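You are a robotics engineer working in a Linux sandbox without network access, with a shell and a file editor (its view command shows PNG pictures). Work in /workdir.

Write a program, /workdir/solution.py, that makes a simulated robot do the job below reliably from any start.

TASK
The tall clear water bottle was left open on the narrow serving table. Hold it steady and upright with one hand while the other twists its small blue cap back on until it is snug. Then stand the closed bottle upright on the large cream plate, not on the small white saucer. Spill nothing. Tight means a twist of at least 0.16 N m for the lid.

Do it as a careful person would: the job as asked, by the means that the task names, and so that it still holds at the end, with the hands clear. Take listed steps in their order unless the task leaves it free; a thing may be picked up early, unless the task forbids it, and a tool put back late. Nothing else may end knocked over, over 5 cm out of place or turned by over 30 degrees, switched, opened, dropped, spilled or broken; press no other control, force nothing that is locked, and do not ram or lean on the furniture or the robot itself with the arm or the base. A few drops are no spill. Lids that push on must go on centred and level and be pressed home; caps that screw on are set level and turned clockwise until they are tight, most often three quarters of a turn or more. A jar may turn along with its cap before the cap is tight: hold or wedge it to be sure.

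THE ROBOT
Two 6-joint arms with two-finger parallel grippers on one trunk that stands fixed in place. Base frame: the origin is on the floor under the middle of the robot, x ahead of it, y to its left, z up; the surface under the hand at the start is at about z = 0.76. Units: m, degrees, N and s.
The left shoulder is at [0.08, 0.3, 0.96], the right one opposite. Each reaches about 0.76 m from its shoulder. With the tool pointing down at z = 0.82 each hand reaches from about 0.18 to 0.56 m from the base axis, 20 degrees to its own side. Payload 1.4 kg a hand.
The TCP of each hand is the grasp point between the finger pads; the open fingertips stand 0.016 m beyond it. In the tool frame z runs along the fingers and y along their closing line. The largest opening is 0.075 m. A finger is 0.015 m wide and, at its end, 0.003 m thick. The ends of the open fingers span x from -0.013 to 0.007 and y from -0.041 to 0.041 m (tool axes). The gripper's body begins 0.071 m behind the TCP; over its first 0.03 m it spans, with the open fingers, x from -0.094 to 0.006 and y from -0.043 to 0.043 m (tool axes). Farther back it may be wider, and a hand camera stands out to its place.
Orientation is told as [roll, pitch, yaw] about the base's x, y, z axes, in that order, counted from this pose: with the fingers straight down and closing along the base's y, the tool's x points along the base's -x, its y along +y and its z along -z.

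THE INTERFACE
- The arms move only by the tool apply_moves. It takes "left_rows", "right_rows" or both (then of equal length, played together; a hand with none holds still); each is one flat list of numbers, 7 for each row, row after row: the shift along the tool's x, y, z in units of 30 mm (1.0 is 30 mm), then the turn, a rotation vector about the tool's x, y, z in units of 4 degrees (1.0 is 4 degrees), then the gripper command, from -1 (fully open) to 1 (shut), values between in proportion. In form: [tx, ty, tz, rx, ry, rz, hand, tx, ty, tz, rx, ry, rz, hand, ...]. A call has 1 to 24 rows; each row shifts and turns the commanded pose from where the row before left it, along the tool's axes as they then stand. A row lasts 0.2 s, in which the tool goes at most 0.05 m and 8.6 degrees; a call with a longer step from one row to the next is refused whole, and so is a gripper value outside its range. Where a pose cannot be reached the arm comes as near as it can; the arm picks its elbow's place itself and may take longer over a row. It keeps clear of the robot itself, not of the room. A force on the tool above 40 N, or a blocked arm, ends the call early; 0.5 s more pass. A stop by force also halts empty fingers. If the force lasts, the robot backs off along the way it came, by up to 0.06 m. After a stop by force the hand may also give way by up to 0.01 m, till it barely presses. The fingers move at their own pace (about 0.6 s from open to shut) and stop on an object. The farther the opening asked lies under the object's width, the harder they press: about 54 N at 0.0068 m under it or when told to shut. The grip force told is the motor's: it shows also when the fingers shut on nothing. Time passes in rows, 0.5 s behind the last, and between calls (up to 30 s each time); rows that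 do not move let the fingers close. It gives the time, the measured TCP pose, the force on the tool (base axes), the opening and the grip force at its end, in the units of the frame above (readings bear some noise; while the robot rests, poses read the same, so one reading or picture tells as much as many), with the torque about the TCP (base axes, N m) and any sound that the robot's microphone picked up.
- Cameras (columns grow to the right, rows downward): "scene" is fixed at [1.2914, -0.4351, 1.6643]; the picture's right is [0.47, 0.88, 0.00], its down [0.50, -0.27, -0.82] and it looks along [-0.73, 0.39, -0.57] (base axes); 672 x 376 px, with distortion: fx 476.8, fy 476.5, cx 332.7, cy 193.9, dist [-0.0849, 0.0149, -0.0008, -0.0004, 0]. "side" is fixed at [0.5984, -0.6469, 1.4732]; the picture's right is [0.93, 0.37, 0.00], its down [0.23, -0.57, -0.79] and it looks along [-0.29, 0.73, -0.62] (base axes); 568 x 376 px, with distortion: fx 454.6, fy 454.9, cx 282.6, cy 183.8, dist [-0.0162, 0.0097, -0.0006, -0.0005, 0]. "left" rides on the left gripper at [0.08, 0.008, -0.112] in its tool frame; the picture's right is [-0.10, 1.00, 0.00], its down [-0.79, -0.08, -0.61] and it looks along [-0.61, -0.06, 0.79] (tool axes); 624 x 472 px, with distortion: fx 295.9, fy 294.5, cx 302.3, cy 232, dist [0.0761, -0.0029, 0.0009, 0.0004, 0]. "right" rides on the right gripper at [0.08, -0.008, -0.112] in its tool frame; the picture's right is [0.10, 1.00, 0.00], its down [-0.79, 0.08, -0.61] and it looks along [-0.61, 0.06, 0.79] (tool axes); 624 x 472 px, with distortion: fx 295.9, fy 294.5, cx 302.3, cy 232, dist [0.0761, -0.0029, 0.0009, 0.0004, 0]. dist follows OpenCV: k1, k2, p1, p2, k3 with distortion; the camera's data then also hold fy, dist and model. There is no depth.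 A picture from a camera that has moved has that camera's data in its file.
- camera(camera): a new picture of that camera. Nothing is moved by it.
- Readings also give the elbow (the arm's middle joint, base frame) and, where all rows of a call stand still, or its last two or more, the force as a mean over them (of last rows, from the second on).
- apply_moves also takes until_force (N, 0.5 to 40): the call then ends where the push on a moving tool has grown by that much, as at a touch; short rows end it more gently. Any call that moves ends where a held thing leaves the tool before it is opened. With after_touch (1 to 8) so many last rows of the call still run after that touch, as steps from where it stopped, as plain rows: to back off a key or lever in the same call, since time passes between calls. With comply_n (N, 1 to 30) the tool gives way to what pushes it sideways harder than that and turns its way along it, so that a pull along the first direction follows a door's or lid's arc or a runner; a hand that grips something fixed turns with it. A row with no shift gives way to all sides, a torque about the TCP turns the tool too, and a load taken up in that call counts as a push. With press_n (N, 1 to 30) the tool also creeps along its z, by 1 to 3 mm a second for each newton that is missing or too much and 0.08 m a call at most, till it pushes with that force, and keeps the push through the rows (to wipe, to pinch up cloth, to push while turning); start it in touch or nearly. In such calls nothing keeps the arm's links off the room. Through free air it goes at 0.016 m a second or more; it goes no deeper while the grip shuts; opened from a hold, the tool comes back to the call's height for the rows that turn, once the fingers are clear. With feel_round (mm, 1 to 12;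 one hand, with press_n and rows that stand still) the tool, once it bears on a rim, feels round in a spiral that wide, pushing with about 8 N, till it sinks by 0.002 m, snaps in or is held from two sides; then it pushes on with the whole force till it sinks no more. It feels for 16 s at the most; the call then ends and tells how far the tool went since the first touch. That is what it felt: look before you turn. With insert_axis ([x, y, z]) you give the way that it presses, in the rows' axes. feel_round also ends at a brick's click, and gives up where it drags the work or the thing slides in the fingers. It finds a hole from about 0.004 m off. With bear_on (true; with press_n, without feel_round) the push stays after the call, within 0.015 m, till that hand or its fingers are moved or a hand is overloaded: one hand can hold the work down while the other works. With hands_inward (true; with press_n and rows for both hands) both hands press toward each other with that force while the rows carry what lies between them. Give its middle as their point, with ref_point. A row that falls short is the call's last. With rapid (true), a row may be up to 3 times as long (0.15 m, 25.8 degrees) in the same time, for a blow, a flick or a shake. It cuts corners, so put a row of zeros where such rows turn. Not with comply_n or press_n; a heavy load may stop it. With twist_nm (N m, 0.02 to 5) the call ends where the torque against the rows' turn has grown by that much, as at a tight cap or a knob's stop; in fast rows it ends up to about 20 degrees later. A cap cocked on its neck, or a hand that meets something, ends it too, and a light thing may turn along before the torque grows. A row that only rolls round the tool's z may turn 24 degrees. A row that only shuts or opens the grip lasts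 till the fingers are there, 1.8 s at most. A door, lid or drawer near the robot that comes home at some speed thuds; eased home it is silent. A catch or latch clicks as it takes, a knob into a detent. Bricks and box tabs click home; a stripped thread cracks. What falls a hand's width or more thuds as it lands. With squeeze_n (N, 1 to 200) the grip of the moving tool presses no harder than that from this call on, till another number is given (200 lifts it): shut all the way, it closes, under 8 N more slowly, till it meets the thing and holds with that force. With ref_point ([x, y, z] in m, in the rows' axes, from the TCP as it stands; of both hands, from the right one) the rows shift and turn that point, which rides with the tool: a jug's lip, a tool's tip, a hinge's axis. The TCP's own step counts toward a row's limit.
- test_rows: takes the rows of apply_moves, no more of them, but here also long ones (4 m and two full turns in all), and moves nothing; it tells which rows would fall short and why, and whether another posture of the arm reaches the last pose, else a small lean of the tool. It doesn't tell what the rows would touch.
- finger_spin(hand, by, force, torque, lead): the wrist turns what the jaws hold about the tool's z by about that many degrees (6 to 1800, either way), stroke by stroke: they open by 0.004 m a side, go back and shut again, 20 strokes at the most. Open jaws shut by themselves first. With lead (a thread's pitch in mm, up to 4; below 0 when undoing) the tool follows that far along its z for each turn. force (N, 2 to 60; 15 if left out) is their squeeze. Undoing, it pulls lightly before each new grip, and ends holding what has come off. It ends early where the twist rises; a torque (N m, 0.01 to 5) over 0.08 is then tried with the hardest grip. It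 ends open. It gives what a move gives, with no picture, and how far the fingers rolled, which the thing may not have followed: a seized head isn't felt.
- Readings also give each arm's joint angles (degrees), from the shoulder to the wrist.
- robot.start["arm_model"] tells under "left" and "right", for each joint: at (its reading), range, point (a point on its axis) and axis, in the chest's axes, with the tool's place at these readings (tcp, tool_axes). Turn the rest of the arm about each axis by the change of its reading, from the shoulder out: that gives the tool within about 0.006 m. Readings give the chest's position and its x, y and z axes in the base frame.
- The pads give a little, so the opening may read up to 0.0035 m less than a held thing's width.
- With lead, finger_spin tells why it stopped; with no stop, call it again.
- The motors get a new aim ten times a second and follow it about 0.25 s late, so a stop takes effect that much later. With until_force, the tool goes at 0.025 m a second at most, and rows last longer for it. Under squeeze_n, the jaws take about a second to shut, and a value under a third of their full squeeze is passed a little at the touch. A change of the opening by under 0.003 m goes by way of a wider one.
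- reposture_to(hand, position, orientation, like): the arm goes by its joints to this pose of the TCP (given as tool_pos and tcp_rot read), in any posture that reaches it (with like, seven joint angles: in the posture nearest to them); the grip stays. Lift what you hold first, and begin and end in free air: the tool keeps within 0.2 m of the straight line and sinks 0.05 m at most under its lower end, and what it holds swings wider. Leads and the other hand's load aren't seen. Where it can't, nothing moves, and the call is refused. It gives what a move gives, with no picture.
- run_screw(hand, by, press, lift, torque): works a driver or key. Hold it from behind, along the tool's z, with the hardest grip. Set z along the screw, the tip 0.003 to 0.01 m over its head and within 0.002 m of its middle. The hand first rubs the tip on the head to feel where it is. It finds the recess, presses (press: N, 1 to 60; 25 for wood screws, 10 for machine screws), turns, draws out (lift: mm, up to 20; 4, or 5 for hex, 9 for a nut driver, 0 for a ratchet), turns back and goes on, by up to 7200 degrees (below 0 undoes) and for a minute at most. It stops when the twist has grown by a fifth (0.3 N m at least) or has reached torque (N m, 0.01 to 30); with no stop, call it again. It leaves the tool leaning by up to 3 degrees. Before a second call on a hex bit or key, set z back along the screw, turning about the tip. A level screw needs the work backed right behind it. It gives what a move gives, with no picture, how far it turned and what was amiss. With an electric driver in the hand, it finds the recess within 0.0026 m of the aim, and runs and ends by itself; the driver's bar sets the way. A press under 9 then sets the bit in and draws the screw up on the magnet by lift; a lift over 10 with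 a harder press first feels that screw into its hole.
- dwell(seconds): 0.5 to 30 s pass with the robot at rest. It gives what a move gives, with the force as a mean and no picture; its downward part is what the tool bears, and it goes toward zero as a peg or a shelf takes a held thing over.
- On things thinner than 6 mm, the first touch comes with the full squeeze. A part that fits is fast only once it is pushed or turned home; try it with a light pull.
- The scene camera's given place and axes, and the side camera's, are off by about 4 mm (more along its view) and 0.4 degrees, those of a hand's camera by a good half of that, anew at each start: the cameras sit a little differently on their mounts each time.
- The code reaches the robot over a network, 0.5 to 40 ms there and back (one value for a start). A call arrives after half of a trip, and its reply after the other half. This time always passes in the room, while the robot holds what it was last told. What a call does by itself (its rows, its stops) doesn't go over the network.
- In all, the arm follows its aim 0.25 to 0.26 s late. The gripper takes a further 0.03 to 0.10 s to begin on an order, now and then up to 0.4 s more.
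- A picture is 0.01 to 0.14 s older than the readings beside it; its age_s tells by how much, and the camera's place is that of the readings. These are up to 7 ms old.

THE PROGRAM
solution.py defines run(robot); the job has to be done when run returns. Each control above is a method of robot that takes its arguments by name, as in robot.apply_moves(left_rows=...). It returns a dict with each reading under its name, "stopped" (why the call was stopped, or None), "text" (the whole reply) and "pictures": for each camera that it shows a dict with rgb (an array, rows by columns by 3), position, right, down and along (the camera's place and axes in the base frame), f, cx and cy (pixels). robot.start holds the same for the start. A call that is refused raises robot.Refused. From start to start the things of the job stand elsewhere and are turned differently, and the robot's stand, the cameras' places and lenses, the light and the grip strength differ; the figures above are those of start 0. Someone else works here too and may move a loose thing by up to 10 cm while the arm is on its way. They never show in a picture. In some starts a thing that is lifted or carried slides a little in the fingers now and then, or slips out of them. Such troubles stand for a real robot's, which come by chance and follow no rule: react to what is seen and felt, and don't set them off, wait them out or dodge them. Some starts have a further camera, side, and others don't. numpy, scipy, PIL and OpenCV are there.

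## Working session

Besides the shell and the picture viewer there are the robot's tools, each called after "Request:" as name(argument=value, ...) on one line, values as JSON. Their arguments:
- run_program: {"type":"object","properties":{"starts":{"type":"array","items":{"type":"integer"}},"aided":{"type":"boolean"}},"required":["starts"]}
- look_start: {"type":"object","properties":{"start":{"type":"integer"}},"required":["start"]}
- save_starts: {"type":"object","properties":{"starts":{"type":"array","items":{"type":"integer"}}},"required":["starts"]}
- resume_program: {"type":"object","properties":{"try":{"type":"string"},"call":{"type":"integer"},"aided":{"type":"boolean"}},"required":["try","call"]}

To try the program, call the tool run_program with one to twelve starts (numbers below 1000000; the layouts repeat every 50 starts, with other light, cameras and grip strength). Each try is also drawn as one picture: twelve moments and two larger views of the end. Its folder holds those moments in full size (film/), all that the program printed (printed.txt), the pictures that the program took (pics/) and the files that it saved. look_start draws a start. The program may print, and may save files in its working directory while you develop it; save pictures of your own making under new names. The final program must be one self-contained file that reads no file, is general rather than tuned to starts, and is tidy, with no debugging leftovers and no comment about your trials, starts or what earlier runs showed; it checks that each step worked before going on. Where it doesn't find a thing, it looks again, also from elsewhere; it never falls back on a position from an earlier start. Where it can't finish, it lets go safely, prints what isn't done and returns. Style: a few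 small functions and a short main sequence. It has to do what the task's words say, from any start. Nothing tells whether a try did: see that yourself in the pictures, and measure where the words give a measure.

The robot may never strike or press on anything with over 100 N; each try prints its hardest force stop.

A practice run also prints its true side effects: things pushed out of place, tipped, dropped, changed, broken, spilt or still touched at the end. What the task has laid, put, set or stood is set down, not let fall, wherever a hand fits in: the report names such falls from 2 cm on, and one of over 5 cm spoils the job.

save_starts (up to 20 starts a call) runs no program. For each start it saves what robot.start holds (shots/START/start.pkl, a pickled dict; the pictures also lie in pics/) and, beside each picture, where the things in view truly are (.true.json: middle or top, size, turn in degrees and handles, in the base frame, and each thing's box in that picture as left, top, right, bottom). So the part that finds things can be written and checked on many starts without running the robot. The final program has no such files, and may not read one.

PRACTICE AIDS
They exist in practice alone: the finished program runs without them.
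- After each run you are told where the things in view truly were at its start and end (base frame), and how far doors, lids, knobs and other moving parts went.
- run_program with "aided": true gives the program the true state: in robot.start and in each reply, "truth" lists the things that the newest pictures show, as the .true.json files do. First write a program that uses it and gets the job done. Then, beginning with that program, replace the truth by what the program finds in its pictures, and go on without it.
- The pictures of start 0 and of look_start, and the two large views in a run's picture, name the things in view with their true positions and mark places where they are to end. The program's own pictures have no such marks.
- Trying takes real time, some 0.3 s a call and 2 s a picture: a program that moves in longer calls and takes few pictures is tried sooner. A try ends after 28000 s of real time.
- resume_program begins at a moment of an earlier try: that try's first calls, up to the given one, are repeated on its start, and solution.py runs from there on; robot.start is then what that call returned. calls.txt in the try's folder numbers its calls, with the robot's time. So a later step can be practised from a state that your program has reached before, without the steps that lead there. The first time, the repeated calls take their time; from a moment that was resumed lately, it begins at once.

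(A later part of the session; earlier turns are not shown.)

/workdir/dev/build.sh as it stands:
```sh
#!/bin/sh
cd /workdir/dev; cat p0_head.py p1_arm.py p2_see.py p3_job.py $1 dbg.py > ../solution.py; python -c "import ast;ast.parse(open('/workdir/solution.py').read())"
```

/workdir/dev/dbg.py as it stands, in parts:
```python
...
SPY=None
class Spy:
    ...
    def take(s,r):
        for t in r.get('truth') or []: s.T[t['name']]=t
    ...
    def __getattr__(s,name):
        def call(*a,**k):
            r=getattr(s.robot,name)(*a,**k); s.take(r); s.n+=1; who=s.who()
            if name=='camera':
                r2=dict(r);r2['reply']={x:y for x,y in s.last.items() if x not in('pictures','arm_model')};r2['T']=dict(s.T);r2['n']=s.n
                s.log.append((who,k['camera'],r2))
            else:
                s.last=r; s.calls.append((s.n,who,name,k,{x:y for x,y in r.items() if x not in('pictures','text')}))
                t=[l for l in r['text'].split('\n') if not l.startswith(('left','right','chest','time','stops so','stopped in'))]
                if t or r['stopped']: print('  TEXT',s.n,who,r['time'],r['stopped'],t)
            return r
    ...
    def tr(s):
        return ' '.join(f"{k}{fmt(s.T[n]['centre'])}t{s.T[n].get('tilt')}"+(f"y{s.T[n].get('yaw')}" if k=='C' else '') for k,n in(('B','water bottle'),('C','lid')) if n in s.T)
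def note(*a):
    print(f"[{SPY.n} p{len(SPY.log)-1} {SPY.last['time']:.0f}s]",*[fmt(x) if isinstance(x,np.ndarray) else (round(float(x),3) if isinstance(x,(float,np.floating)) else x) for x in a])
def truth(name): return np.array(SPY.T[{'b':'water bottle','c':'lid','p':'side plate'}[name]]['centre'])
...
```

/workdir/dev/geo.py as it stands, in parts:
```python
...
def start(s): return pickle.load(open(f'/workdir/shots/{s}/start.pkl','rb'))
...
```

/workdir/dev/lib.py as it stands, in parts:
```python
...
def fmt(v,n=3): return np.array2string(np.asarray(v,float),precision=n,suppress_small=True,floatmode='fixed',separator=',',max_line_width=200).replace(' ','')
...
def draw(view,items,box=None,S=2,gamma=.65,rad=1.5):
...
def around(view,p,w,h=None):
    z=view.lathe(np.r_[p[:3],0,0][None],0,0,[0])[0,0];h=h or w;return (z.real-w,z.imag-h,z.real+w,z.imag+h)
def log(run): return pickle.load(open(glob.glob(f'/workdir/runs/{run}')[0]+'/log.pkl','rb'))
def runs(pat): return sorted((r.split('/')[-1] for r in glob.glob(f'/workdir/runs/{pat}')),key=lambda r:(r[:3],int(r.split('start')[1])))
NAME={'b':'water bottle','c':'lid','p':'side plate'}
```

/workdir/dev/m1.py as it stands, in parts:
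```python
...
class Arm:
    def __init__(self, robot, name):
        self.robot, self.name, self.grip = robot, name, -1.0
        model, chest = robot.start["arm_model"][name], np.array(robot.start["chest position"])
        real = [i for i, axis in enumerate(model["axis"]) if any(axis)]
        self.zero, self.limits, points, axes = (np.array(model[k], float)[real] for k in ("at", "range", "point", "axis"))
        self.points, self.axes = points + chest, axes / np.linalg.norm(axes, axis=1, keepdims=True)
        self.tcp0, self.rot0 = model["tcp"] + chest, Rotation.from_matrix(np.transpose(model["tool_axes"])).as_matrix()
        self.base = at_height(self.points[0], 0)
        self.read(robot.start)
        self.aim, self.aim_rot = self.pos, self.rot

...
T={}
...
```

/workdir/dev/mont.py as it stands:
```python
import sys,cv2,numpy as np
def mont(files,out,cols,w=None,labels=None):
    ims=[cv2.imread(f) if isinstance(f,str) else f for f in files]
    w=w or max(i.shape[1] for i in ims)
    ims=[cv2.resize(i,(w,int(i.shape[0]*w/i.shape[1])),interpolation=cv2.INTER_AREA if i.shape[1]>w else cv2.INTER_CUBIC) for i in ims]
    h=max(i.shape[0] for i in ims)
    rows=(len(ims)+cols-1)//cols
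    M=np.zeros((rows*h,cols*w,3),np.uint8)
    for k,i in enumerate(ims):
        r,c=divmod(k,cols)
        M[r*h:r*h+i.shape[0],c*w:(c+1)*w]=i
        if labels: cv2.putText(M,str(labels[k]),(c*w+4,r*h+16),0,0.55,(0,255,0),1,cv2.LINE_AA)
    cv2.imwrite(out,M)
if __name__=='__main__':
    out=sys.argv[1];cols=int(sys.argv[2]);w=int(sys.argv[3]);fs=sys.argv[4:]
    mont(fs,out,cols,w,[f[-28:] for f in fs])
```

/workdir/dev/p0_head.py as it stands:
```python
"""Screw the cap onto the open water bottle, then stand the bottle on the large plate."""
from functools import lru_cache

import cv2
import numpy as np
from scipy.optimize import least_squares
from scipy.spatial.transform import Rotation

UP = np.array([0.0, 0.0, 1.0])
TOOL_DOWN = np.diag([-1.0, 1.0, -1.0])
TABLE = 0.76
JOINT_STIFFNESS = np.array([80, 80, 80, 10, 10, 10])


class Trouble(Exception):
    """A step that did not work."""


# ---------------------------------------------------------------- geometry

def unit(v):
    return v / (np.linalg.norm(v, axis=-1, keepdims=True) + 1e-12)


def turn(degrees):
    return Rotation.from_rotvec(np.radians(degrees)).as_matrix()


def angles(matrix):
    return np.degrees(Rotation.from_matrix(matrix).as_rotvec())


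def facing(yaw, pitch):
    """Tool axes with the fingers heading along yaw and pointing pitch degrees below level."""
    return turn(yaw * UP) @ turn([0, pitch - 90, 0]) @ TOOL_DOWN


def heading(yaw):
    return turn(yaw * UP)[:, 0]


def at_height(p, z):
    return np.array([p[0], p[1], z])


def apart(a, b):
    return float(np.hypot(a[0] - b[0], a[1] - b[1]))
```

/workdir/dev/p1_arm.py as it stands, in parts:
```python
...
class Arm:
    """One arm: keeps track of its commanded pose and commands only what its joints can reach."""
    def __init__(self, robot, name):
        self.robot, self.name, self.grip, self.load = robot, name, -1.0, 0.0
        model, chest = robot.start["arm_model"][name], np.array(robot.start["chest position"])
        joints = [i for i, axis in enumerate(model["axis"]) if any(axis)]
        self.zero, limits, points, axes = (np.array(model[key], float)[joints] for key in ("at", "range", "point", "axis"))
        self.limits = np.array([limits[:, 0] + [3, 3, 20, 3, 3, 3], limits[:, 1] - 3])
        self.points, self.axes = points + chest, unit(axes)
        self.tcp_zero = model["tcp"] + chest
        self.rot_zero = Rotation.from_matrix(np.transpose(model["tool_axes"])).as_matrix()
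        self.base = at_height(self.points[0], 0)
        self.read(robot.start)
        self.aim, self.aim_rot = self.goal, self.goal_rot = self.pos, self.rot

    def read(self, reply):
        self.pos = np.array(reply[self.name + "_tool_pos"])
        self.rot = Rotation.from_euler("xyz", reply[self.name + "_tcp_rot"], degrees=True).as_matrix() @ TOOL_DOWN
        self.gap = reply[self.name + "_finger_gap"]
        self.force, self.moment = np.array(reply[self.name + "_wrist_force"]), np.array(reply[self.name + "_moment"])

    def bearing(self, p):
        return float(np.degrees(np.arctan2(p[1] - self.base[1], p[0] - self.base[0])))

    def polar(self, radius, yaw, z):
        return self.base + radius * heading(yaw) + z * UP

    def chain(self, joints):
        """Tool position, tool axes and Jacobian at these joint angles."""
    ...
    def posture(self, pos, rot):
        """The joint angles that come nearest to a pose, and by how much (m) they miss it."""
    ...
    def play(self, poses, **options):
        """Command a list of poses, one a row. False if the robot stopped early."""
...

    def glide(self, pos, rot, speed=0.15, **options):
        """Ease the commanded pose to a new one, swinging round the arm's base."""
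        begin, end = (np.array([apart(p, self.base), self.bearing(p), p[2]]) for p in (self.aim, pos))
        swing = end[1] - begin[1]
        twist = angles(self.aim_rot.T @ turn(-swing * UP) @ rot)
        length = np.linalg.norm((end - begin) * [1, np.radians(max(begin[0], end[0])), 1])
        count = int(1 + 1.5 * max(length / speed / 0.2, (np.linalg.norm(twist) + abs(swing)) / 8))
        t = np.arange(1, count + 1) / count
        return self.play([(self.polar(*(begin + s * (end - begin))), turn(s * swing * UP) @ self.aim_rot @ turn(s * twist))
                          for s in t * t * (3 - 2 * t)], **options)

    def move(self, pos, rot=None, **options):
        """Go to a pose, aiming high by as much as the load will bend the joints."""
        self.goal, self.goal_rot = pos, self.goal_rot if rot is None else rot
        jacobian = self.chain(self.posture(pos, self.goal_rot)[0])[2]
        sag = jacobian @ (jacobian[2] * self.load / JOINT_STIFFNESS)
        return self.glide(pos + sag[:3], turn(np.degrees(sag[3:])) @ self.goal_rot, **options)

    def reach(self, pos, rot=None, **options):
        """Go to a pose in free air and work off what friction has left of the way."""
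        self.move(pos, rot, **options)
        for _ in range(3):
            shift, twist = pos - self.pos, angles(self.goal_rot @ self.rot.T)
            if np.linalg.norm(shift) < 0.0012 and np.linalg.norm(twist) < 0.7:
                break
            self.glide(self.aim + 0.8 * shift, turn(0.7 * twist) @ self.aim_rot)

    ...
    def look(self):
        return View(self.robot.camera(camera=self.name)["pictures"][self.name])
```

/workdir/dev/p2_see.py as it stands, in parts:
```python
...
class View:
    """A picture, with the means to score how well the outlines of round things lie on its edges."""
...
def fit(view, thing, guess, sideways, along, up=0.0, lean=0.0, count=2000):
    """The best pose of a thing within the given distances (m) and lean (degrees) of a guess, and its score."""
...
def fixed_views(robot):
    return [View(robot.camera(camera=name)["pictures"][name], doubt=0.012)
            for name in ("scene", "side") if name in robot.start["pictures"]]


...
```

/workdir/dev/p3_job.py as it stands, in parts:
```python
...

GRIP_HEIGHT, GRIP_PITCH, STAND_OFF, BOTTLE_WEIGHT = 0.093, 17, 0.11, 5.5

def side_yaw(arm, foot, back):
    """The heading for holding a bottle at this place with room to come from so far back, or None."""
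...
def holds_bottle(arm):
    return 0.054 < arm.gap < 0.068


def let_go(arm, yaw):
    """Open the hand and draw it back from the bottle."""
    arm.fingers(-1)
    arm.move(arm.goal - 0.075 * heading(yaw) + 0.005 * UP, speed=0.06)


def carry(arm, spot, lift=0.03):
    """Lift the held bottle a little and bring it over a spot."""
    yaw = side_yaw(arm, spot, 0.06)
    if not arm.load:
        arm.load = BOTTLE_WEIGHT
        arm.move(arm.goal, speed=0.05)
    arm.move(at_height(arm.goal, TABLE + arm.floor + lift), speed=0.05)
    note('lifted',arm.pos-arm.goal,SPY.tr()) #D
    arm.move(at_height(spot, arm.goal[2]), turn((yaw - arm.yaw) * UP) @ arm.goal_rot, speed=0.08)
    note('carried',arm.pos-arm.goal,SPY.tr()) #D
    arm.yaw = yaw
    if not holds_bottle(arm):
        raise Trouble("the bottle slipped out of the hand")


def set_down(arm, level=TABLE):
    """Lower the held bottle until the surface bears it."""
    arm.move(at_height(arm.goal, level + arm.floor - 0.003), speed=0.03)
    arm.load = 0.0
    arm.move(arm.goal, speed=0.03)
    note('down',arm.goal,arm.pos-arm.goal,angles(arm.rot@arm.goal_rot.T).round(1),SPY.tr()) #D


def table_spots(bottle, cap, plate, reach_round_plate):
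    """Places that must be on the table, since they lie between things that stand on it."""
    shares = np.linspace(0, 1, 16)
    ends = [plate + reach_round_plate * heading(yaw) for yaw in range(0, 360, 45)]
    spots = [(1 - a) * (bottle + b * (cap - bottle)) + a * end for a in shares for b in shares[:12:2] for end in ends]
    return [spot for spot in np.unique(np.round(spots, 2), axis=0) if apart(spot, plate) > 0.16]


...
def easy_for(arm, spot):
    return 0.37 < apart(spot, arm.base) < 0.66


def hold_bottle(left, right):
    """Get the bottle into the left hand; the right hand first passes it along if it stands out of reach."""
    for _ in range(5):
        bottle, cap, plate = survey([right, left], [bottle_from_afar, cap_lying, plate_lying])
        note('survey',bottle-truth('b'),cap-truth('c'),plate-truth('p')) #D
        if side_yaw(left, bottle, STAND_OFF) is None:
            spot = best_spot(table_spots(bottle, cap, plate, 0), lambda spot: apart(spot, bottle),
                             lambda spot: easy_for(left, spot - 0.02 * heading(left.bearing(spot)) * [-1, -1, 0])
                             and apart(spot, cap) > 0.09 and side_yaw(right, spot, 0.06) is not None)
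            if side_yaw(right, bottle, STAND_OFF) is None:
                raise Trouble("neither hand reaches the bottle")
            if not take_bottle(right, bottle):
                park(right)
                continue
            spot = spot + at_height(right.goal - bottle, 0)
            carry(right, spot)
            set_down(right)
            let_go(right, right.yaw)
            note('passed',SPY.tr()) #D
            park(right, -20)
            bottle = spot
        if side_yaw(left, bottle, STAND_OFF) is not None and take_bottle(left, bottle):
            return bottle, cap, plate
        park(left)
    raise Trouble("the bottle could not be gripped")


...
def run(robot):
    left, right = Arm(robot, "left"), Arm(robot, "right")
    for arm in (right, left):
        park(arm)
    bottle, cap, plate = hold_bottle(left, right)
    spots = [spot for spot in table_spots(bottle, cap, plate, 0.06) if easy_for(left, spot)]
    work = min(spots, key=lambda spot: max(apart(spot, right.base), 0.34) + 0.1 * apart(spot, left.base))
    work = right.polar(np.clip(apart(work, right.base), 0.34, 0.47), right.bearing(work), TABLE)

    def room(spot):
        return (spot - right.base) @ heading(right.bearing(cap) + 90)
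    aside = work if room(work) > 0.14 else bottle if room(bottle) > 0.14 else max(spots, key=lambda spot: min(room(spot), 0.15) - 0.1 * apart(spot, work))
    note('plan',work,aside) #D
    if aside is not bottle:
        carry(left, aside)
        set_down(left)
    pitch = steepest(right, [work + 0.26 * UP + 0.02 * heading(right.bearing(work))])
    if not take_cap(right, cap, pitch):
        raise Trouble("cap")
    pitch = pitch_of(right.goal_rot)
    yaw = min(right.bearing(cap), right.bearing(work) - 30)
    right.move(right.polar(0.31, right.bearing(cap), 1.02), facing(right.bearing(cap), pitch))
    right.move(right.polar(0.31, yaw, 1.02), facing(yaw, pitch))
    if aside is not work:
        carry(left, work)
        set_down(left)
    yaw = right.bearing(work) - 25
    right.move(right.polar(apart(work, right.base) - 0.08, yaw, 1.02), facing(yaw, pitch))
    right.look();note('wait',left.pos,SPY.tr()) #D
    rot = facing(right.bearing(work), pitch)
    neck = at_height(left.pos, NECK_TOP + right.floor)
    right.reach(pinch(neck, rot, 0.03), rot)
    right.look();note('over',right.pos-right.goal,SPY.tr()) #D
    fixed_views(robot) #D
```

View /workdir/runs/011_start128/film.png

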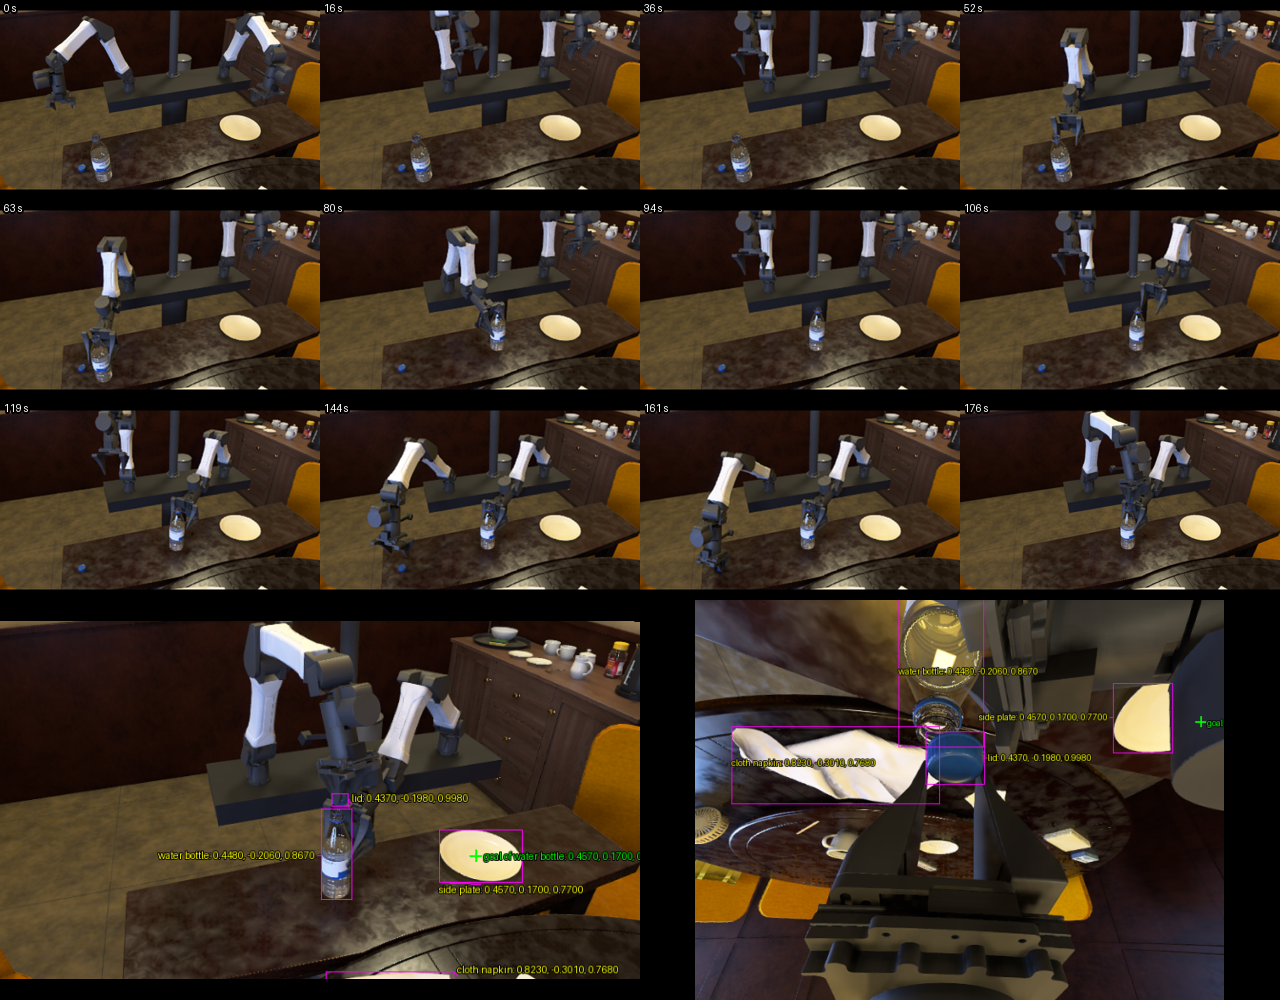

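```bash
cd /workdir/dev; python - <<'EOF'
s=open('p3_job.py').read()
a=s.index('def carry(');b=s.index('def table_spots')
s=s[:a]+'''def hop(arm, spot, level=TABLE, lift=0.03):
    """Lift the held bottle, bring it to a spot and set it down there, in one smooth move."""
    yaw = side_yaw(arm, spot, 0.06)
    begin, end, rot = arm.goal, at_height(spot, level + arm.floor - 0.003), arm.goal_rot
    poses = []
    for row in range(1, 25):
        load = np.interp(row, [0, 3, 21, 24], [0, BOTTLE_WEIGHT, BOTTLE_WEIGHT, 0])
        way = ease(np.clip((row - 4) / 14, 0, 1))
        height = np.interp(row, [2, 5, 17, 22], [begin[2], TABLE + arm.floor + lift, TABLE + arm.floor + lift, end[2]])
        arm.goal, arm.goal_rot = at_height(begin + way * (end - begin), height), turn(way * (yaw - arm.yaw) * UP) @ rot
        poses.append(arm.braced(arm.goal, arm.goal_rot, load))
    arm.play(poses)
    arm.yaw = yaw
    note('hop',arm.goal,arm.pos-arm.goal,angles(arm.rot@arm.goal_rot.T).round(1),SPY.tr()) #D
    if not holds_bottle(arm):
        raise Trouble("the bottle slipped out of the hand")


'''+s[b:]
s=s.replace("17, 0.11, 5.5","17, 0.11, 4.4")
s=s.replace("""            carry(right, spot)
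            set_down(right)
""","            hop(right, spot)\n")
s=s.replace("""        carry(left, aside)
        set_down(left)
""","        hop(left, aside)\n").replace("""        carry(left, work)
        set_down(left)
""","        hop(left, work)\n")
s=s.replace("    work = right.polar(np.clip(apart(work, right.base), 0.34, 0.47), right.bearing(work), TABLE)\n","")
open('p3_job.py','w').write(s)
s=open('p1_arm.py').read()
a=s.index('    def move(');b=s.index('    def reach(')
s=s[:a]+'''    def braced(self, pos, rot, load):
        """The pose to command so that the soft joints hold a load (N) at this pose."""
        jacobian = self.chain(self.posture(pos, rot)[0])[2]
        sag = jacobian @ (jacobian[2] * load / JOINT_STIFFNESS)
        return pos + sag[:3], turn(np.degrees(sag[3:])) @ rot

    def move(self, pos, rot=None, **options):
        self.goal, self.goal_rot = pos, self.goal_rot if rot is None else rot
        return self.glide(self.goal, self.goal_rot, **options)

'''+s[b:]
s=s.replace("self.robot, self.name, self.grip, self.load = robot, name, -1.0, 0.0","self.robot, self.name, self.grip = robot, name, -1.0")
s=s.replace("for s in t * t * (3 - 2 * t)]","for s in ease(t)]")
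open('p1_arm.py','w').write(s)
s=open('p0_head.py').read()
s=s.replace('''def at_height''','''def ease(t):
    return t * t * (3 - 2 * t)


def at_height''')
open('p0_head.py','w').write(s)
s=open('dbg.py').read()
s=s.replace("'stops so','stopped in'","'stops so','stopped in'")
open('dbg.py','w').write(s)
EOF
cat > e7.py <<'EOF'
def run(robot):
    robot.start.update(robot.dwell(seconds=.5))
    L=Arm(robot,'left');L.grip=1
    L.yaw=float(np.degrees(np.arctan2(L.rot[1,2],L.rot[0,2])));L.floor=L.pos[2]-TABLE
    p0=L.pos
    SPY.take(robot.dwell(seconds=.5))
    hop(L,np.array([.49,-.05,.76]))
    hop(L,np.array([.48,-.14,.76]))
    robot.camera(camera='scene');print(SPY.T.keys());p=truth('p');print(p)
    hop(L,p,TABLE+.009,.045)
    L.look();fixed_views(robot)
    hop(L,p+[.015,0,0],TABLE+.009,.03)
    L.look();fixed_views(robot)
    let_go(L,L.yaw);note('end',SPY.tr())
    L.look();fixed_views(robot)
EOF
./build.sh e7.py
```

```text
(no output)
```

Request:
resume_program(try="011_start133", call=41, aided=true)

```text
start 133: the program ran to its end; ended at 76 s after 6 calls; force stops 0; side effects: water bottle is still touched; picture: runs/013_start133/film.png
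truly, at the start (base frame, m): water bottle middle [0.528, -0.107, 0.866], turned -36.0 degrees; side plate middle [0.46, 0.39, 0.77], turned -77.0 degrees; lid middle [0.48, -0.204, 0.766], turned -90.0 degrees; cloth napkin middle [0.823, -0.251, 0.768]
truly, at the end (base frame, m): water bottle middle [0.498, -0.138, 0.867], turned -40.0 degrees; side plate middle [0.46, 0.39, 0.77], turned -77.0 degrees; lid middle [0.48, -0.204, 0.766], turned -90.0 degrees; cloth napkin middle [0.823, -0.251, 0.768]
[3 p-1 69s] hop [0.490,-0.050,0.875] [0.002,-0.004,0.002] [-0.300,0.100,-0.300] B[0.504,-0.052,0.867]t0 C[0.480,-0.204,0.766]t0y-90.0
[4 p-1 75s] hop [0.480,-0.140,0.875] [0.003,-0.001,0.004] [-0.200,0.400,0.000] B[0.498,-0.138,0.867]t1 C[0.480,-0.204,0.766]t0y-90.0
dict_keys(['water bottle', 'side plate', 'lid', 'cloth napkin', 'paper tissue'])
[0.46 0.39 0.77]
Traceback (most recent call last):
  File "solution.py", line 634, in run
    try: real_run(SPY)
         ~~~~~~~~^^^^^
  File "solution.py", line 590, in run
    hop(L,p,TABLE+.009,.045)
    ~~~^^^^^^^^^^^^^^^^^^^^^
  File "solution.py", line 450, in hop
    arm.play(poses)
    ~~~~~~~~^^^^^^^
  File "solution.py", line 119, in play
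    reply = self.robot.apply_moves(**{self.name + "_rows": [float(v) for v in rows]}, **options)
  File "solution.py", line 615, in call
    r=getattr(s.robot,name)(*a,**k); s.take(r); s.n+=1; who=s.who()
Refused: row 9 steps farther than a row can; nothing moved
```

```bash
cd /workdir/dev; python - <<'EOF'
s=open('p1_arm.py').read()
a=s.index('    def glide(');b=s.index('    def braced(')
s=s[:a]+'''    def arc(self, pos, rot, to_pos, to_rot):
        """The way between two poses round the arm's base: its length, its turn and the pose at a share of it."""
        begin, end = (np.array([apart(p, self.base), self.bearing(p), p[2]]) for p in (pos, to_pos))
        swing = end[1] - begin[1]
        twist = angles(rot.T @ turn(-swing * UP) @ to_rot)
        return (np.linalg.norm((end - begin) * [1, np.radians(max(begin[0], end[0])), 1]),
                np.linalg.norm(rot @ twist + swing * UP),
                lambda share: (self.polar(*(begin + share * (end - begin))), turn(share * swing * UP) @ rot @ turn(share * twist)))

    def glide(self, pos, rot, speed=0.15, **options):
        """Ease the commanded pose to a new one."""
        length, degrees, along = self.arc(self.aim, self.aim_rot, pos, rot)
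        count = int(1 + 1.5 * max(length / speed / 0.2, degrees / 7))
        t = np.arange(1, count + 1) / count
        return self.play([along(share) for share in t * t * (3 - 2 * t)], **options)

'''+s[b:]
open('p1_arm.py','w').write(s)
s=open('p0_head.py').read()
s=s.replace('''def ease(t):
    return t * t * (3 - 2 * t)


''','')
open('p0_head.py','w').write(s)
s=open('p3_job.py').read()
a=s.index('def hop(');b=s.index('def table_spots')
s=s[:a]+'''def hop(arm, spot, level=TABLE, lift=0.03):
    """Lift the held bottle, bring it to a spot and set it down there in one move; a long way takes two."""
    yaw = side_yaw(arm, spot, 0.06)
    if yaw is None:
        raise Trouble("the place for the bottle is out of reach")
    begin, end = arm.goal, at_height(spot, level + arm.floor - 0.003)
    length, degrees, along = arm.arc(begin, arm.goal_rot, end, turn((yaw - arm.yaw) * UP) @ arm.goal_rot)
    if length > 0.52 or degrees > 85:
        hop(arm, (begin + end) / 2)
        return hop(arm, spot, level, lift)
    shares = np.cumsum(np.interp(range(24), [3, 6, 16, 19], [0, 1, 1, 0]))
    loads = np.interp(range(24), [-1, 2, 20, 23], [0, BOTTLE_WEIGHT, BOTTLE_WEIGHT, 0])
    heights = np.interp(range(24), [1, 4, 17, 21], [begin[2], TABLE + arm.floor + lift, TABLE + arm.floor + lift, end[2]])
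    arm.play([arm.braced(at_height(pos, height), rot, load)
              for (pos, rot), height, load in zip(map(along, shares / shares[-1]), heights, loads)])
    (arm.goal, arm.goal_rot), arm.yaw = along(1), yaw
    note('hop',arm.goal,arm.pos-arm.goal,angles(arm.rot@arm.goal_rot.T).round(1),SPY.tr()) #D
    if not holds_bottle(arm):
        raise Trouble("the bottle slipped out of the hand")


'''+s[b:]
open('p3_job.py','w').write(s)
EOF
cat > t11.py <<'EOF'
from lib import *
import re
exec(compile(re.sub(r'.*#D\n','',open('p3_job.py').read()),'p3','exec'))
class Rb: pass
rb=Rb();rb.start=geo.start(0);L,R=Arm(rb,'left'),Arm(rb,'right')
for s in range(50):
    T=geo.truth(s);b,c,p=(at_height(T[NAME[k]]['centre'],TABLE) for k in 'bcp')
    spots=[q for q in table_spots(b,c,p,.06) if easy_for(L,q)]
    w=min(spots,key=lambda q:max(apart(q,R.base),.34)+.1*apart(q,L.base))
    yw,yp=side_yaw(L,w,.06),side_yaw(L,p,.075)
    if yp is None: print(s,'no plate yaw',p,apart(p,L.base));continue
    l,d,al=L.arc(w+.093*UP,facing(yw,17),p+.093*UP,facing(yp,17))
    miss=max(L.posture(*L.braced(al(t)[0]+.045*UP,al(t)[1],4.4))[1] for t in np.linspace(0,1,7))
    print(s,'w',fmt(w[:2],2),'rR %.2f rL %.2f'%(apart(w,R.base),apart(w,L.base)),'p',fmt(p[:2],2),'r %.2f off %.0f len %.2f deg %.0f miss %.0f'%(apart(p,L.base),yp-L.bearing(p),l,d,miss*1e3), 'mid r %.2f %s'%(apart((w+p)/2,L.base),side_yaw(L,(w+p)/2,.06)) if l>.52 or d>85 else '')
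EOF
timeout 300 python t11.py
```

```text
0 w [0.46,-0.13] rR 0.43 rL 0.59 p [0.45,0.28] r 0.39 off 30 len 0.49 deg 73 miss 0 
1 w [0.42,-0.23] rR 0.37 rL 0.64 p [0.41,0.14] r 0.39 off 30 len 0.43 deg 62 miss 0 
2 w [0.51,-0.17] rR 0.47 rL 0.65 p [0.58,0.34] r 0.52 off 0 len 0.58 deg 50 miss 0 mid r 0.53 -24.11981052738312
3 w [0.44,-0.15] rR 0.41 rL 0.59 p [0.44,0.16] r 0.41 off 30 len 0.36 deg 60 miss 0 
4 w [0.50,-0.10] rR 0.48 rL 0.59 p [0.45,0.27] r 0.39 off 30 len 0.44 deg 68 miss 0 
5 w [0.35,-0.14] rR 0.33 rL 0.53 p [0.47,0.25] r 0.41 off 15 len 0.47 deg 64 miss 0 
6 w [0.51,-0.17] rR 0.47 rL 0.65 p [0.60,0.25] r 0.55 off 0 len 0.48 deg 41 miss 0 
7 w [0.35,-0.14] rR 0.33 rL 0.53 p [0.51,0.40] r 0.46 off 0 len 0.63 deg 69 miss 0 mid r 0.41 -9.915218190111233
8 w [0.48,-0.13] rR 0.45 rL 0.60 p [0.41,0.41] r 0.37 off 30 len 0.70 deg 93 miss 0 mid r 0.42 -22.590347345750903
9 w [0.47,-0.12] rR 0.45 rL 0.59 p [0.53,0.28] r 0.47 off 0 len 0.46 deg 43 miss 0 
10 w [0.42,-0.11] rR 0.41 rL 0.55 p [0.53,0.15] r 0.49 off 0 len 0.30 deg 31 miss 0 
11 w [0.50,-0.18] rR 0.46 rL 0.65 p [0.52,0.27] r 0.46 off 0 len 0.53 deg 44 miss 0 mid r 0.52 -29.34330755975567
12 w [0.46,-0.21] rR 0.41 rL 0.65 p [0.54,0.25] r 0.48 off 0 len 0.54 deg 46 miss 0 mid r 0.52 -32.67846119877074
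13 w [0.41,0.12] rR 0.55 rL 0.39 p [0.04,0.59] r 0.30 off 45 len 0.84 deg 136 miss 0 mid r 0.18 None
14 w [0.40,-0.20] rR 0.35 rL 0.60 p [0.49,0.26] r 0.44 off 0 len 0.56 deg 50 miss 0 mid r 0.47 -34.927466636669344
15 w [0.49,-0.16] rR 0.45 rL 0.63 p [0.45,0.28] r 0.39 off 30 len 0.55 deg 74 miss 0 mid r 0.47 -30.31926337155782
16 w [0.44,-0.23] rR 0.39 rL 0.65 p [0.55,0.23] r 0.50 off 0 len 0.54 deg 46 miss 0 mid r 0.53 -34.8237173199098
17 w [0.51,-0.08] rR 0.50 rL 0.59 p [0.57,0.30] r 0.51 off 0 len 0.42 deg 41 miss 0 
18 w [0.50,-0.19] rR 0.45 rL 0.66 p [0.58,0.18] r 0.53 off 0 len 0.43 deg 35 miss 0 
19 w [0.38,-0.16] rR 0.35 rL 0.56 p [0.47,0.28] r 0.41 off 15 len 0.54 deg 68 miss 0 mid r 0.44 -33.08168477208887
20 w [0.40,-0.12] rR 0.38 rL 0.54 p [0.53,0.29] r 0.47 off 0 len 0.48 deg 50 miss 0 
21 w [0.52,-0.17] rR 0.48 rL 0.66 p [0.67,0.36] r 0.61 off 0 len 0.59 deg 51 miss 0 mid r 0.57 -21.039665947235374
22 w [0.49,-0.09] rR 0.48 rL 0.58 p [0.49,0.46] r 0.46 off 0 len 0.64 deg 62 miss 0 mid r 0.45 -14.90255446978928
23 w [0.45,-0.12] rR 0.43 rL 0.57 p [0.49,0.29] r 0.43 off 0 len 0.48 deg 46 miss 0 
24 w [0.46,0.16] rR 0.61 rL 0.42 p [0.36,0.36] r 0.31 off 45 len 0.26 deg 76 miss 0 
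25 w [0.46,-0.16] rR 0.42 rL 0.61 p [0.41,0.31] r 0.35 off 30 len 0.60 deg 81 miss 0 mid r 0.44 -30.974989676954312
26 w [0.40,-0.25] rR 0.34 rL 0.65 p [0.49,0.11] r 0.48 off 0 len 0.42 deg 34 miss 0 
27 w [0.47,-0.13] rR 0.44 rL 0.59 p [0.55,0.25] r 0.49 off 0 len 0.43 deg 40 miss 0 
28 w [0.45,-0.22] rR 0.40 rL 0.65 p [0.46,0.17] r 0.42 off 15 len 0.46 deg 50 miss 0 
29 w [0.41,-0.15] rR 0.38 rL 0.57 p [0.40,0.14] r 0.37 off 30 len 0.34 deg 57 miss 0 
30 w [0.46,-0.13] rR 0.43 rL 0.59 p [0.42,0.25] r 0.37 off 30 len 0.45 deg 69 miss 0 
31 w [0.45,-0.14] rR 0.42 rL 0.59 p [0.60,0.23] r 0.55 off 0 len 0.42 deg 41 miss 0 
32 w [0.41,-0.21] rR 0.36 rL 0.62 p [0.40,0.29] r 0.34 off 45 len 0.64 deg 98 miss 0 mid r 0.43 -37.05201462909761
33 w [0.49,-0.14] rR 0.46 rL 0.62 p [0.46,0.39] r 0.41 off 30 len 0.66 deg 88 miss 0 mid r 0.45 -22.87622894862953
34 w [0.48,-0.20] rR 0.43 rL 0.65 p [0.53,0.34] r 0.47 off 0 len 0.65 deg 55 miss 0 mid r 0.50 -27.29332640072076
35 w [0.41,-0.24] rR 0.36 rL 0.64 p [0.45,0.36] r 0.39 off 30 len 0.78 deg 96 miss 0 mid r 0.44 -33.10565785528025
36 w [0.47,-0.19] rR 0.42 rL 0.64 p [0.46,0.28] r 0.40 off 30 len 0.58 deg 77 miss 0 mid r 0.48 -32.36606592223293
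37 w [0.39,-0.27] rR 0.33 rL 0.66 p [0.50,0.11] r 0.48 off 0 len 0.46 deg 37 miss 0 
38 w [0.42,-0.23] rR 0.37 rL 0.64 p [0.44,0.17] r 0.40 off 30 len 0.47 deg 66 miss 0 
39 w [0.48,-0.12] rR 0.46 rL 0.59 p [0.44,0.36] r 0.39 off 30 len 0.60 deg 84 miss 0 mid r 0.44 -24.126667400758357
40 w [0.34,-0.11] rR 0.34 rL 0.50 p [0.47,0.21] r 0.42 off 15 len 0.39 deg 59 miss 0 
41 w [0.42,-0.25] rR 0.36 rL 0.66 p [0.47,0.06] r 0.47 off 0 len 0.36 deg 26 miss 0 
42 w [0.40,-0.20] rR 0.35 rL 0.60 p [0.39,0.25] r 0.33 off 45 len 0.56 deg 92 miss 0 mid r 0.43 -39.53664232349093
43 w [0.45,-0.23] rR 0.40 rL 0.66 p [0.50,0.19] r 0.45 off 0 len 0.50 deg 40 miss 0 
44 w [0.34,-0.13] rR 0.33 rL 0.51 p [0.40,0.09] r 0.39 off 30 len 0.25 deg 55 miss 0 
45 w [0.39,-0.23] rR 0.34 rL 0.62 p [0.47,0.32] r 0.41 off 30 len 0.70 deg 91 miss 0 mid r 0.45 -34.44653243538767
46 w [0.44,0.05] rR 0.52 rL 0.45 p [0.12,0.58] r 0.29 off 45 len 0.89 deg 155 miss 0 mid r 0.22 None
47 w [0.47,-0.18] rR 0.43 rL 0.63 p [0.46,0.23] r 0.40 off 30 len 0.50 deg 70 miss 0 
48 w [0.51,-0.18] rR 0.47 rL 0.66 p [0.55,0.19] r 0.50 off 0 len 0.42 deg 34 miss 0 
49 w [0.52,-0.15] rR 0.48 rL 0.64 p [0.57,0.38] r 0.51 off 0 len 0.61 deg 53 miss 0 mid r 0.52 -21.063657199696664
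```

```bash
cd /workdir/dev; python - <<'EOF'
s=open('p3_job.py').read()
s=s.replace('''    if length > 0.52 or degrees > 85:
        hop(arm, (begin + end) / 2)
        return hop(arm, spot, level, lift)
''','').replace("in one move; a long way takes two.","in one move.").replace("heights, loads)])","heights, loads)],\n             rapid=bool(length > 0.52 or degrees > 85))")
open('p3_job.py','w').write(s)
EOF
./build.sh e7.py
cat > t12.py <<'EOF'
from lib import *
ims=[];lab=[]
D=[(run,t,r) for run in runs('011*') for t,c,r in log(run) if t=='run' and c=='right']+[(run,t,r) for run in runs('008*') for t,c,r in log(run) if t in('over','necknear','neckin') and c=='right' and run[9:] in('24','28','33','0')]
print([(d[0],d[1]) for d in D])
for i in map(int,sys.argv[1:]):
    run,t,r=D[i]
    v=View(r['pictures']['right']);b=np.array([x for x in r['truth'] if x['name']=='water bottle'][0]['centre'])+.1065*UP
    p,s=fit(v,neck_open,np.r_[b,0,0],.03,.03,.03,count=3000)
    ims.append(draw(v,[],around(v,p[:3],55),S=6,gamma=.8,rad=1.2));lab.append(f'{run[9:]} {s:.2f} {fmt((p[:3]-b)*1e3,0)}')
mont(ims,'o.png',3,600,lab)
EOF
timeout 200 python t12.py 1 3 5 7 8 9
```

```text
[('011_start102', 'run'), ('011_start102', 'run'), ('011_start105', 'run'), ('011_start105', 'run'), ('011_start128', 'run'), ('011_start128', 'run'), ('011_start133', 'run'), ('011_start133', 'run'), ('008_start0', 'over'), ('008_start24', 'over'), ('008_start28', 'necknear'), ('008_start28', 'neckin'), ('008_start28', 'over'), ('008_start33', 'over')]
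```

Request:
resume_program(try="011_start133", call=41, aided=true)

```text
start 133: the program ran to its end; ended at 92 s after 12 calls; force stops 0; side effects: none; picture: runs/014_start133/film.png
truly, at the start (base frame, m): water bottle middle [0.528, -0.107, 0.866], turned -36.0 degrees; side plate middle [0.46, 0.39, 0.77], turned -77.0 degrees; lid middle [0.48, -0.204, 0.766], turned -90.0 degrees; cloth napkin middle [0.823, -0.251, 0.768]
truly, at the end (base frame, m): water bottle middle [0.487, 0.384, 0.873], turned 18.0 degrees; side plate middle [0.46, 0.39, 0.77], turned -77.0 degrees; lid middle [0.48, -0.204, 0.766], turned -90.0 degrees
[3 p-1 69s] hop [0.490,-0.050,0.875] [0.002,-0.004,0.002] [-0.100,0.200,-0.500] B[0.504,-0.053,0.867]t0 C[0.480,-0.204,0.766]t0y-90.0
[4 p-1 76s] hop [0.480,-0.140,0.875] [0.003,-0.001,0.004] [-0.200,0.400,0.100] B[0.498,-0.137,0.867]t0 C[0.480,-0.204,0.766]t0y-90.0
dict_keys(['water bottle', 'side plate', 'lid', 'cloth napkin', 'paper tissue'])
[0.46 0.39 0.77]
[6 p0 82s] hop [0.460,0.390,0.884] [0.003,-0.001,-0.003] [0.100,1.700,-0.400] B[0.472,0.387,0.873]t2 C[0.480,-0.204,0.766]t0y-90.0
[8 p1 88s] hop [0.475,0.390,0.884] [0.003,-0.001,-0.002] [0.200,1.100,-0.200] B[0.488,0.385,0.873]t1 C[0.480,-0.204,0.766]t0y-90.0
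[11 p2 92s] end B[0.487,0.384,0.873]t0 C[0.480,-0.204,0.766]t0y-90.0
```

View /workdir/dev/o.png

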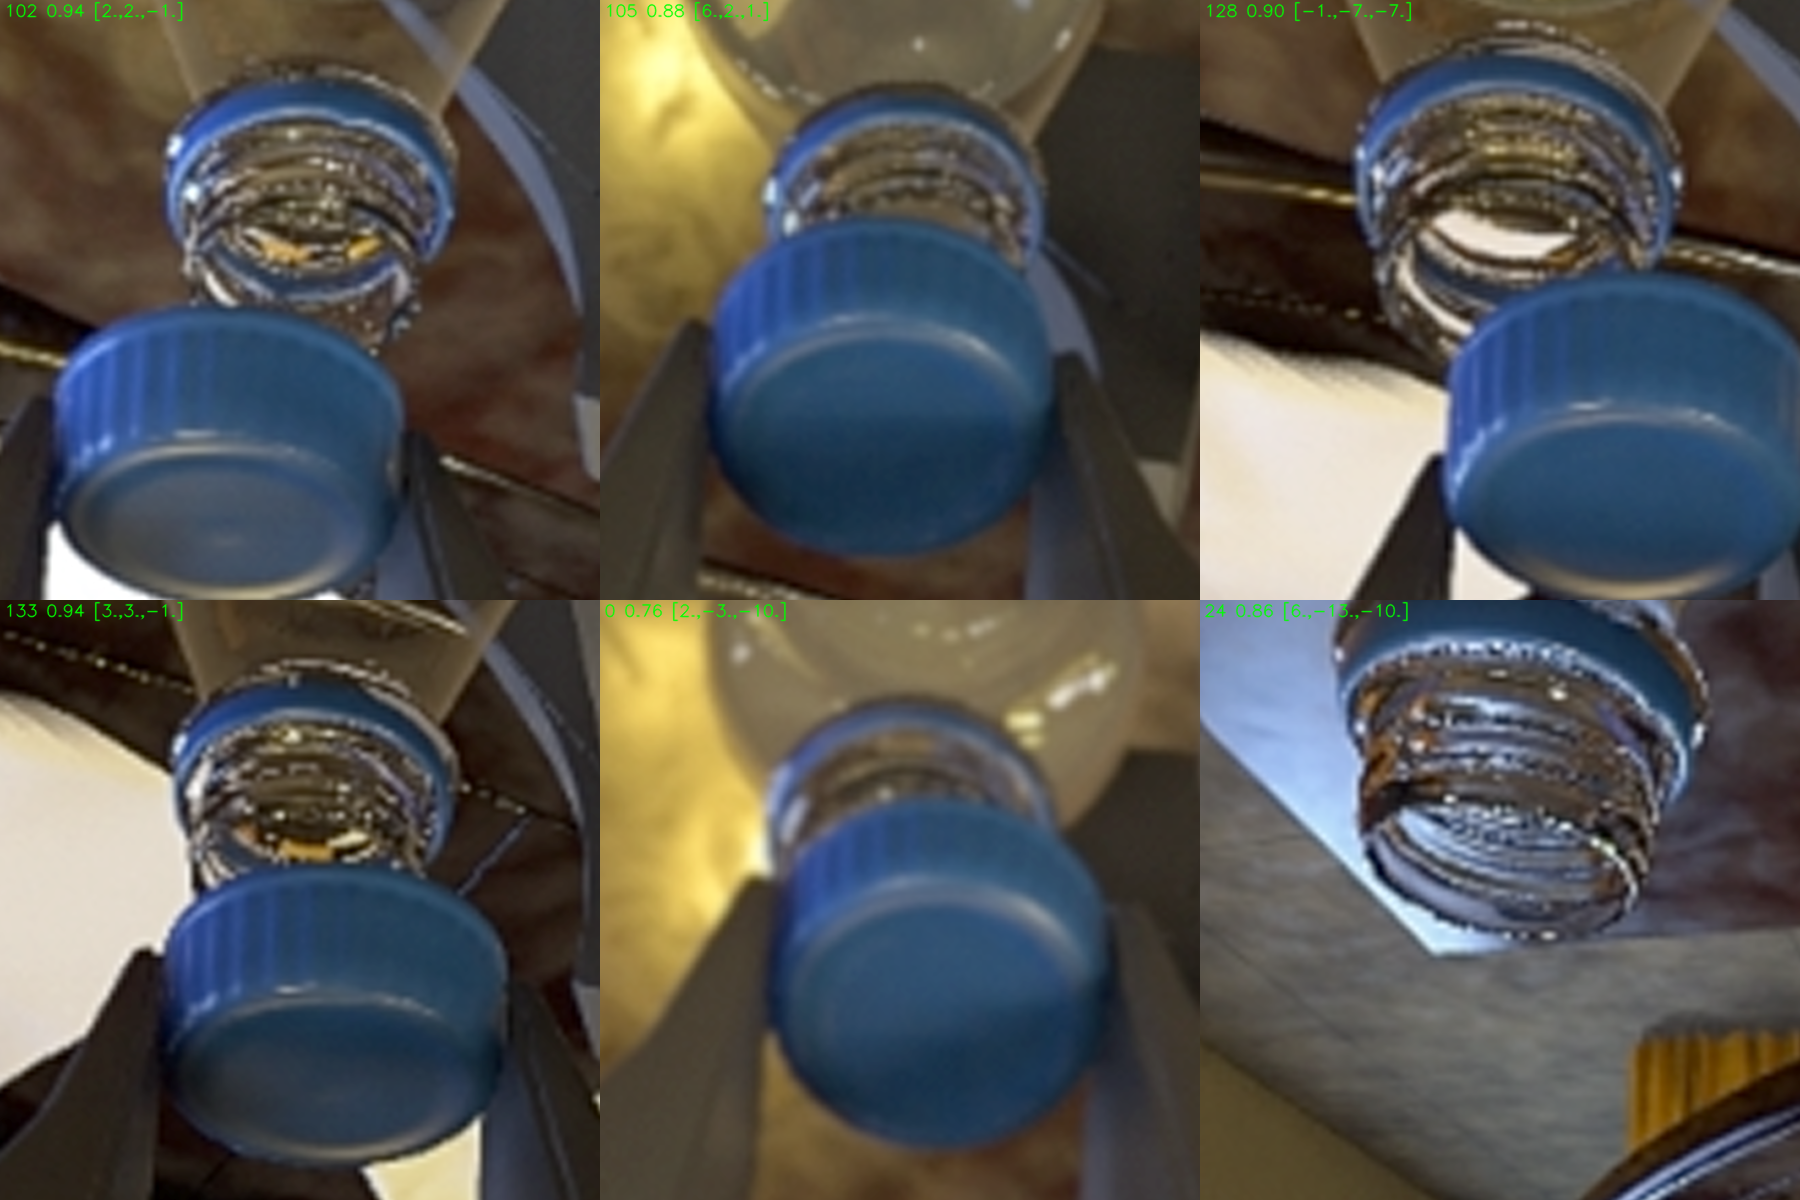

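```bash
cd /workdir/dev; cat > e8.py <<'EOF'
def run(robot):
    robot.start.update(robot.dwell(seconds=.5))
    R=Arm(robot,'right');R.grip=1
    SPY.take(robot.dwell(seconds=.5));R.look()
    rot=R.rot;b=truth('b');yaw=R.bearing(b);u,v=heading(yaw),heading(yaw+90)
    for a,s in ((0,0),(3,0),(-3,0),(0,3),(0,-3),(5,0),(-5,0),(0,5),(7,0)):
        g=at_height(b,.987)+.001*(a*u+s*v)
        for i in range(2): R.reach(R.pos+g-truth('c'),rot,speed=.05)
        R.look();c0=truth('c');p0=R.pos;aim=R.aim;f0=R.force
        out=[]
        for d in (.012,.018,.024):
            R.glide(aim-d*UP,R.aim_rot,speed=.02);c=truth('c')
            out.append(f"{(c-b)@u*1e3:.0f},{(c-b)@v*1e3:.0f},z{c[2]*1e3:.0f} t{SPY.T['lid']['tilt']} F{R.force[2]-f0[2]:.0f}")
        R.look()
        print((a,s),f"from {(c0-b)@u*1e3:.0f},{(c0-b)@v*1e3:.0f},z{c0[2]*1e3:.0f} |",' | '.join(out),fmt((truth('b')-b)*1e3,0),fmt((R.pos-p0)*1e3,1))
        R.glide(aim+.01*UP,R.aim_rot,speed=.03)
EOF
./build.sh e8.py
```

```text
(no output)
```

Request:
resume_program(try="011_start105", call=74, aided=true)

```text
start 105: the program ran to its end; ended at 207 s after 111 calls; force stops 0; side effects: water bottle is still touched; water bottle/cap is still touched; picture: runs/015_start105/film.png
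truly, at the start (base frame, m): water bottle middle [0.349, -0.174, 0.866], turned -25.0 degrees; side plate middle [0.471, 0.247, 0.77], turned -7.0 degrees; lid middle [0.409, -0.29, 0.766], turned -90.0 degrees
truly, at the end (base frame, m): water bottle middle [0.367, -0.146, 0.867], turned -20.0 degrees; side plate middle [0.471, 0.247, 0.77], turned -7.0 degrees; lid middle [0.372, -0.145, 0.998], turned -63.0 degrees
(0, 0) from 0,0,z987 | 1,0,z973 t1 F2 | 1,0,z973 t1 F6 | 1,0,z973 t1 F8 [0.,0.,0.] [0.2,0.2,-13.7]
(3, 0) from 4,0,z987 | 4,-0,z980 t0 F9 | 4,-0,z980 t1 F12 | 4,-0,z980 t1 F14 [-1.,0.,0.] [0.9,0.1,-7.4]
(-3, 0) from -3,0,z987 | -1,0,z980 t1 F4 | -1,0,z980 t0 F8 | -1,0,z979 t0 F12 [-1.,0.,0.] [1.9,0.8,-7.7]
(0, 3) from 0,3,z988 | 2,4,z980 t1 F6 | 2,4,z980 t1 F11 | 2,4,z980 t0 F13 [-1.,0.,0.] [0.7,0.6,-8.4]
(0, -3) from 1,-3,z985 | -0,-3,z980 t1 F3 | -0,-3,z980 t1 F4 | -0,-3,z980 t1 F8 [-1.,0.,0.] [-1.0,-0.2,-7.0]
(5, 0) from 4,1,z987 | 7,2,z980 t1 F7 | 7,2,z980 t1 F11 | 7,2,z980 t1 F14 [-1.,0.,0.] [1.1,1.5,-8.1]
(-5, 0) from -4,-1,z987 | -4,-1,z980 t1 F-3 | -4,-1,z980 t0 F4 | -4,-1,z979 t1 F6 [-1.,0.,0.] [-0.4,0.5,-8.2]
(0, 5) from 2,6,z988 | 2,6,z980 t1 F4 | 2,6,z980 t1 F7 | 2,6,z980 t1 F9 [0.,0.,0.] [-0.4,0.2,-8.7]
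(7, 0) from 7,-0,z985 | 6,-1,z980 t1 F3 | 5,-0,z980 t0 F5 | 5,-0,z980 t1 F8 [-1.,0.,0.] [-0.4,-1.1,-6.2]
```

Request:
resume_program(try="011_start102", call=110, aided=true)

```text
start 102: the program ran to its end; ended at 268 s after 113 calls; force stops 0; side effects: water bottle is still touched; water bottle/cap is still touched; picture: runs/016_start102/film.png
truly, at the start (base frame, m): water bottle middle [0.504, -0.282, 0.866], turned 118.0 degrees; side plate middle [0.582, 0.335, 0.77], turned 47.0 degrees; lid middle [0.63, -0.293, 0.766], turned -90.0 degrees
truly, at the end (base frame, m): water bottle middle [0.508, -0.122, 0.867], turned 106.0 degrees; side plate middle [0.582, 0.335, 0.77], turned 47.0 degrees; lid middle [0.515, -0.12, 1.001], turned -71.0 degrees
(0, 0) from 0,0,z982 | 2,0,z980 t2 F7 | 2,0,z980 t2 F9 | 2,0,z980 t2 F10 [0.,0.,0.] [1.8,0.6,-2.3]
(3, 0) from 4,1,z987 | 4,1,z980 t2 F8 | 4,1,z980 t2 F10 | 4,1,z980 t2 F11 [0.,0.,0.] [-0.3,0.4,-8.2]
(-3, 0) from -4,1,z987 | -3,0,z980 t1 F4 | -2,1,z980 t2 F6 | -2,1,z980 t2 F7 [1.,0.,0.] [1.9,1.2,-7.8]
(0, 3) from 1,2,z987 | 1,2,z973 t1 F5 | 1,2,z973 t1 F8 | 1,2,z973 t1 F7 [0.,0.,0.] [0.2,0.4,-13.4]
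(0, -3) from -0,-3,z987 | 0,-4,z980 t2 F3 | 0,-4,z980 t2 F5 | 0,-4,z980 t3 F5 [0.,0.,0.] [0.6,-0.5,-7.6]
(5, 0) from 5,-1,z987 | 6,-0,z980 t1 F10 | 6,-0,z980 t1 F8 | 6,-0,z980 t2 F10 [0.,0.,0.] [0.6,1.4,-7.5]
(-5, 0) from -5,-0,z988 | -4,-0,z980 t1 F4 | -4,1,z980 t2 F5 | -4,1,z980 t3 F5 [0.,1.,0.] [0.7,0.6,-9.1]
(0, 5) from -0,5,z988 | -0,5,z980 t1 F8 | -0,5,z980 t2 F8 | -0,5,z980 t2 F10 [0.,1.,0.] [0.6,0.0,-8.4]
(7, 0) from 8,0,z987 | 7,1,z980 t1 F3 | 7,1,z980 t2 F5 | 8,0,z980 t2 F5 [0.,1.,0.] [-0.2,-0.3,-7.7]
```

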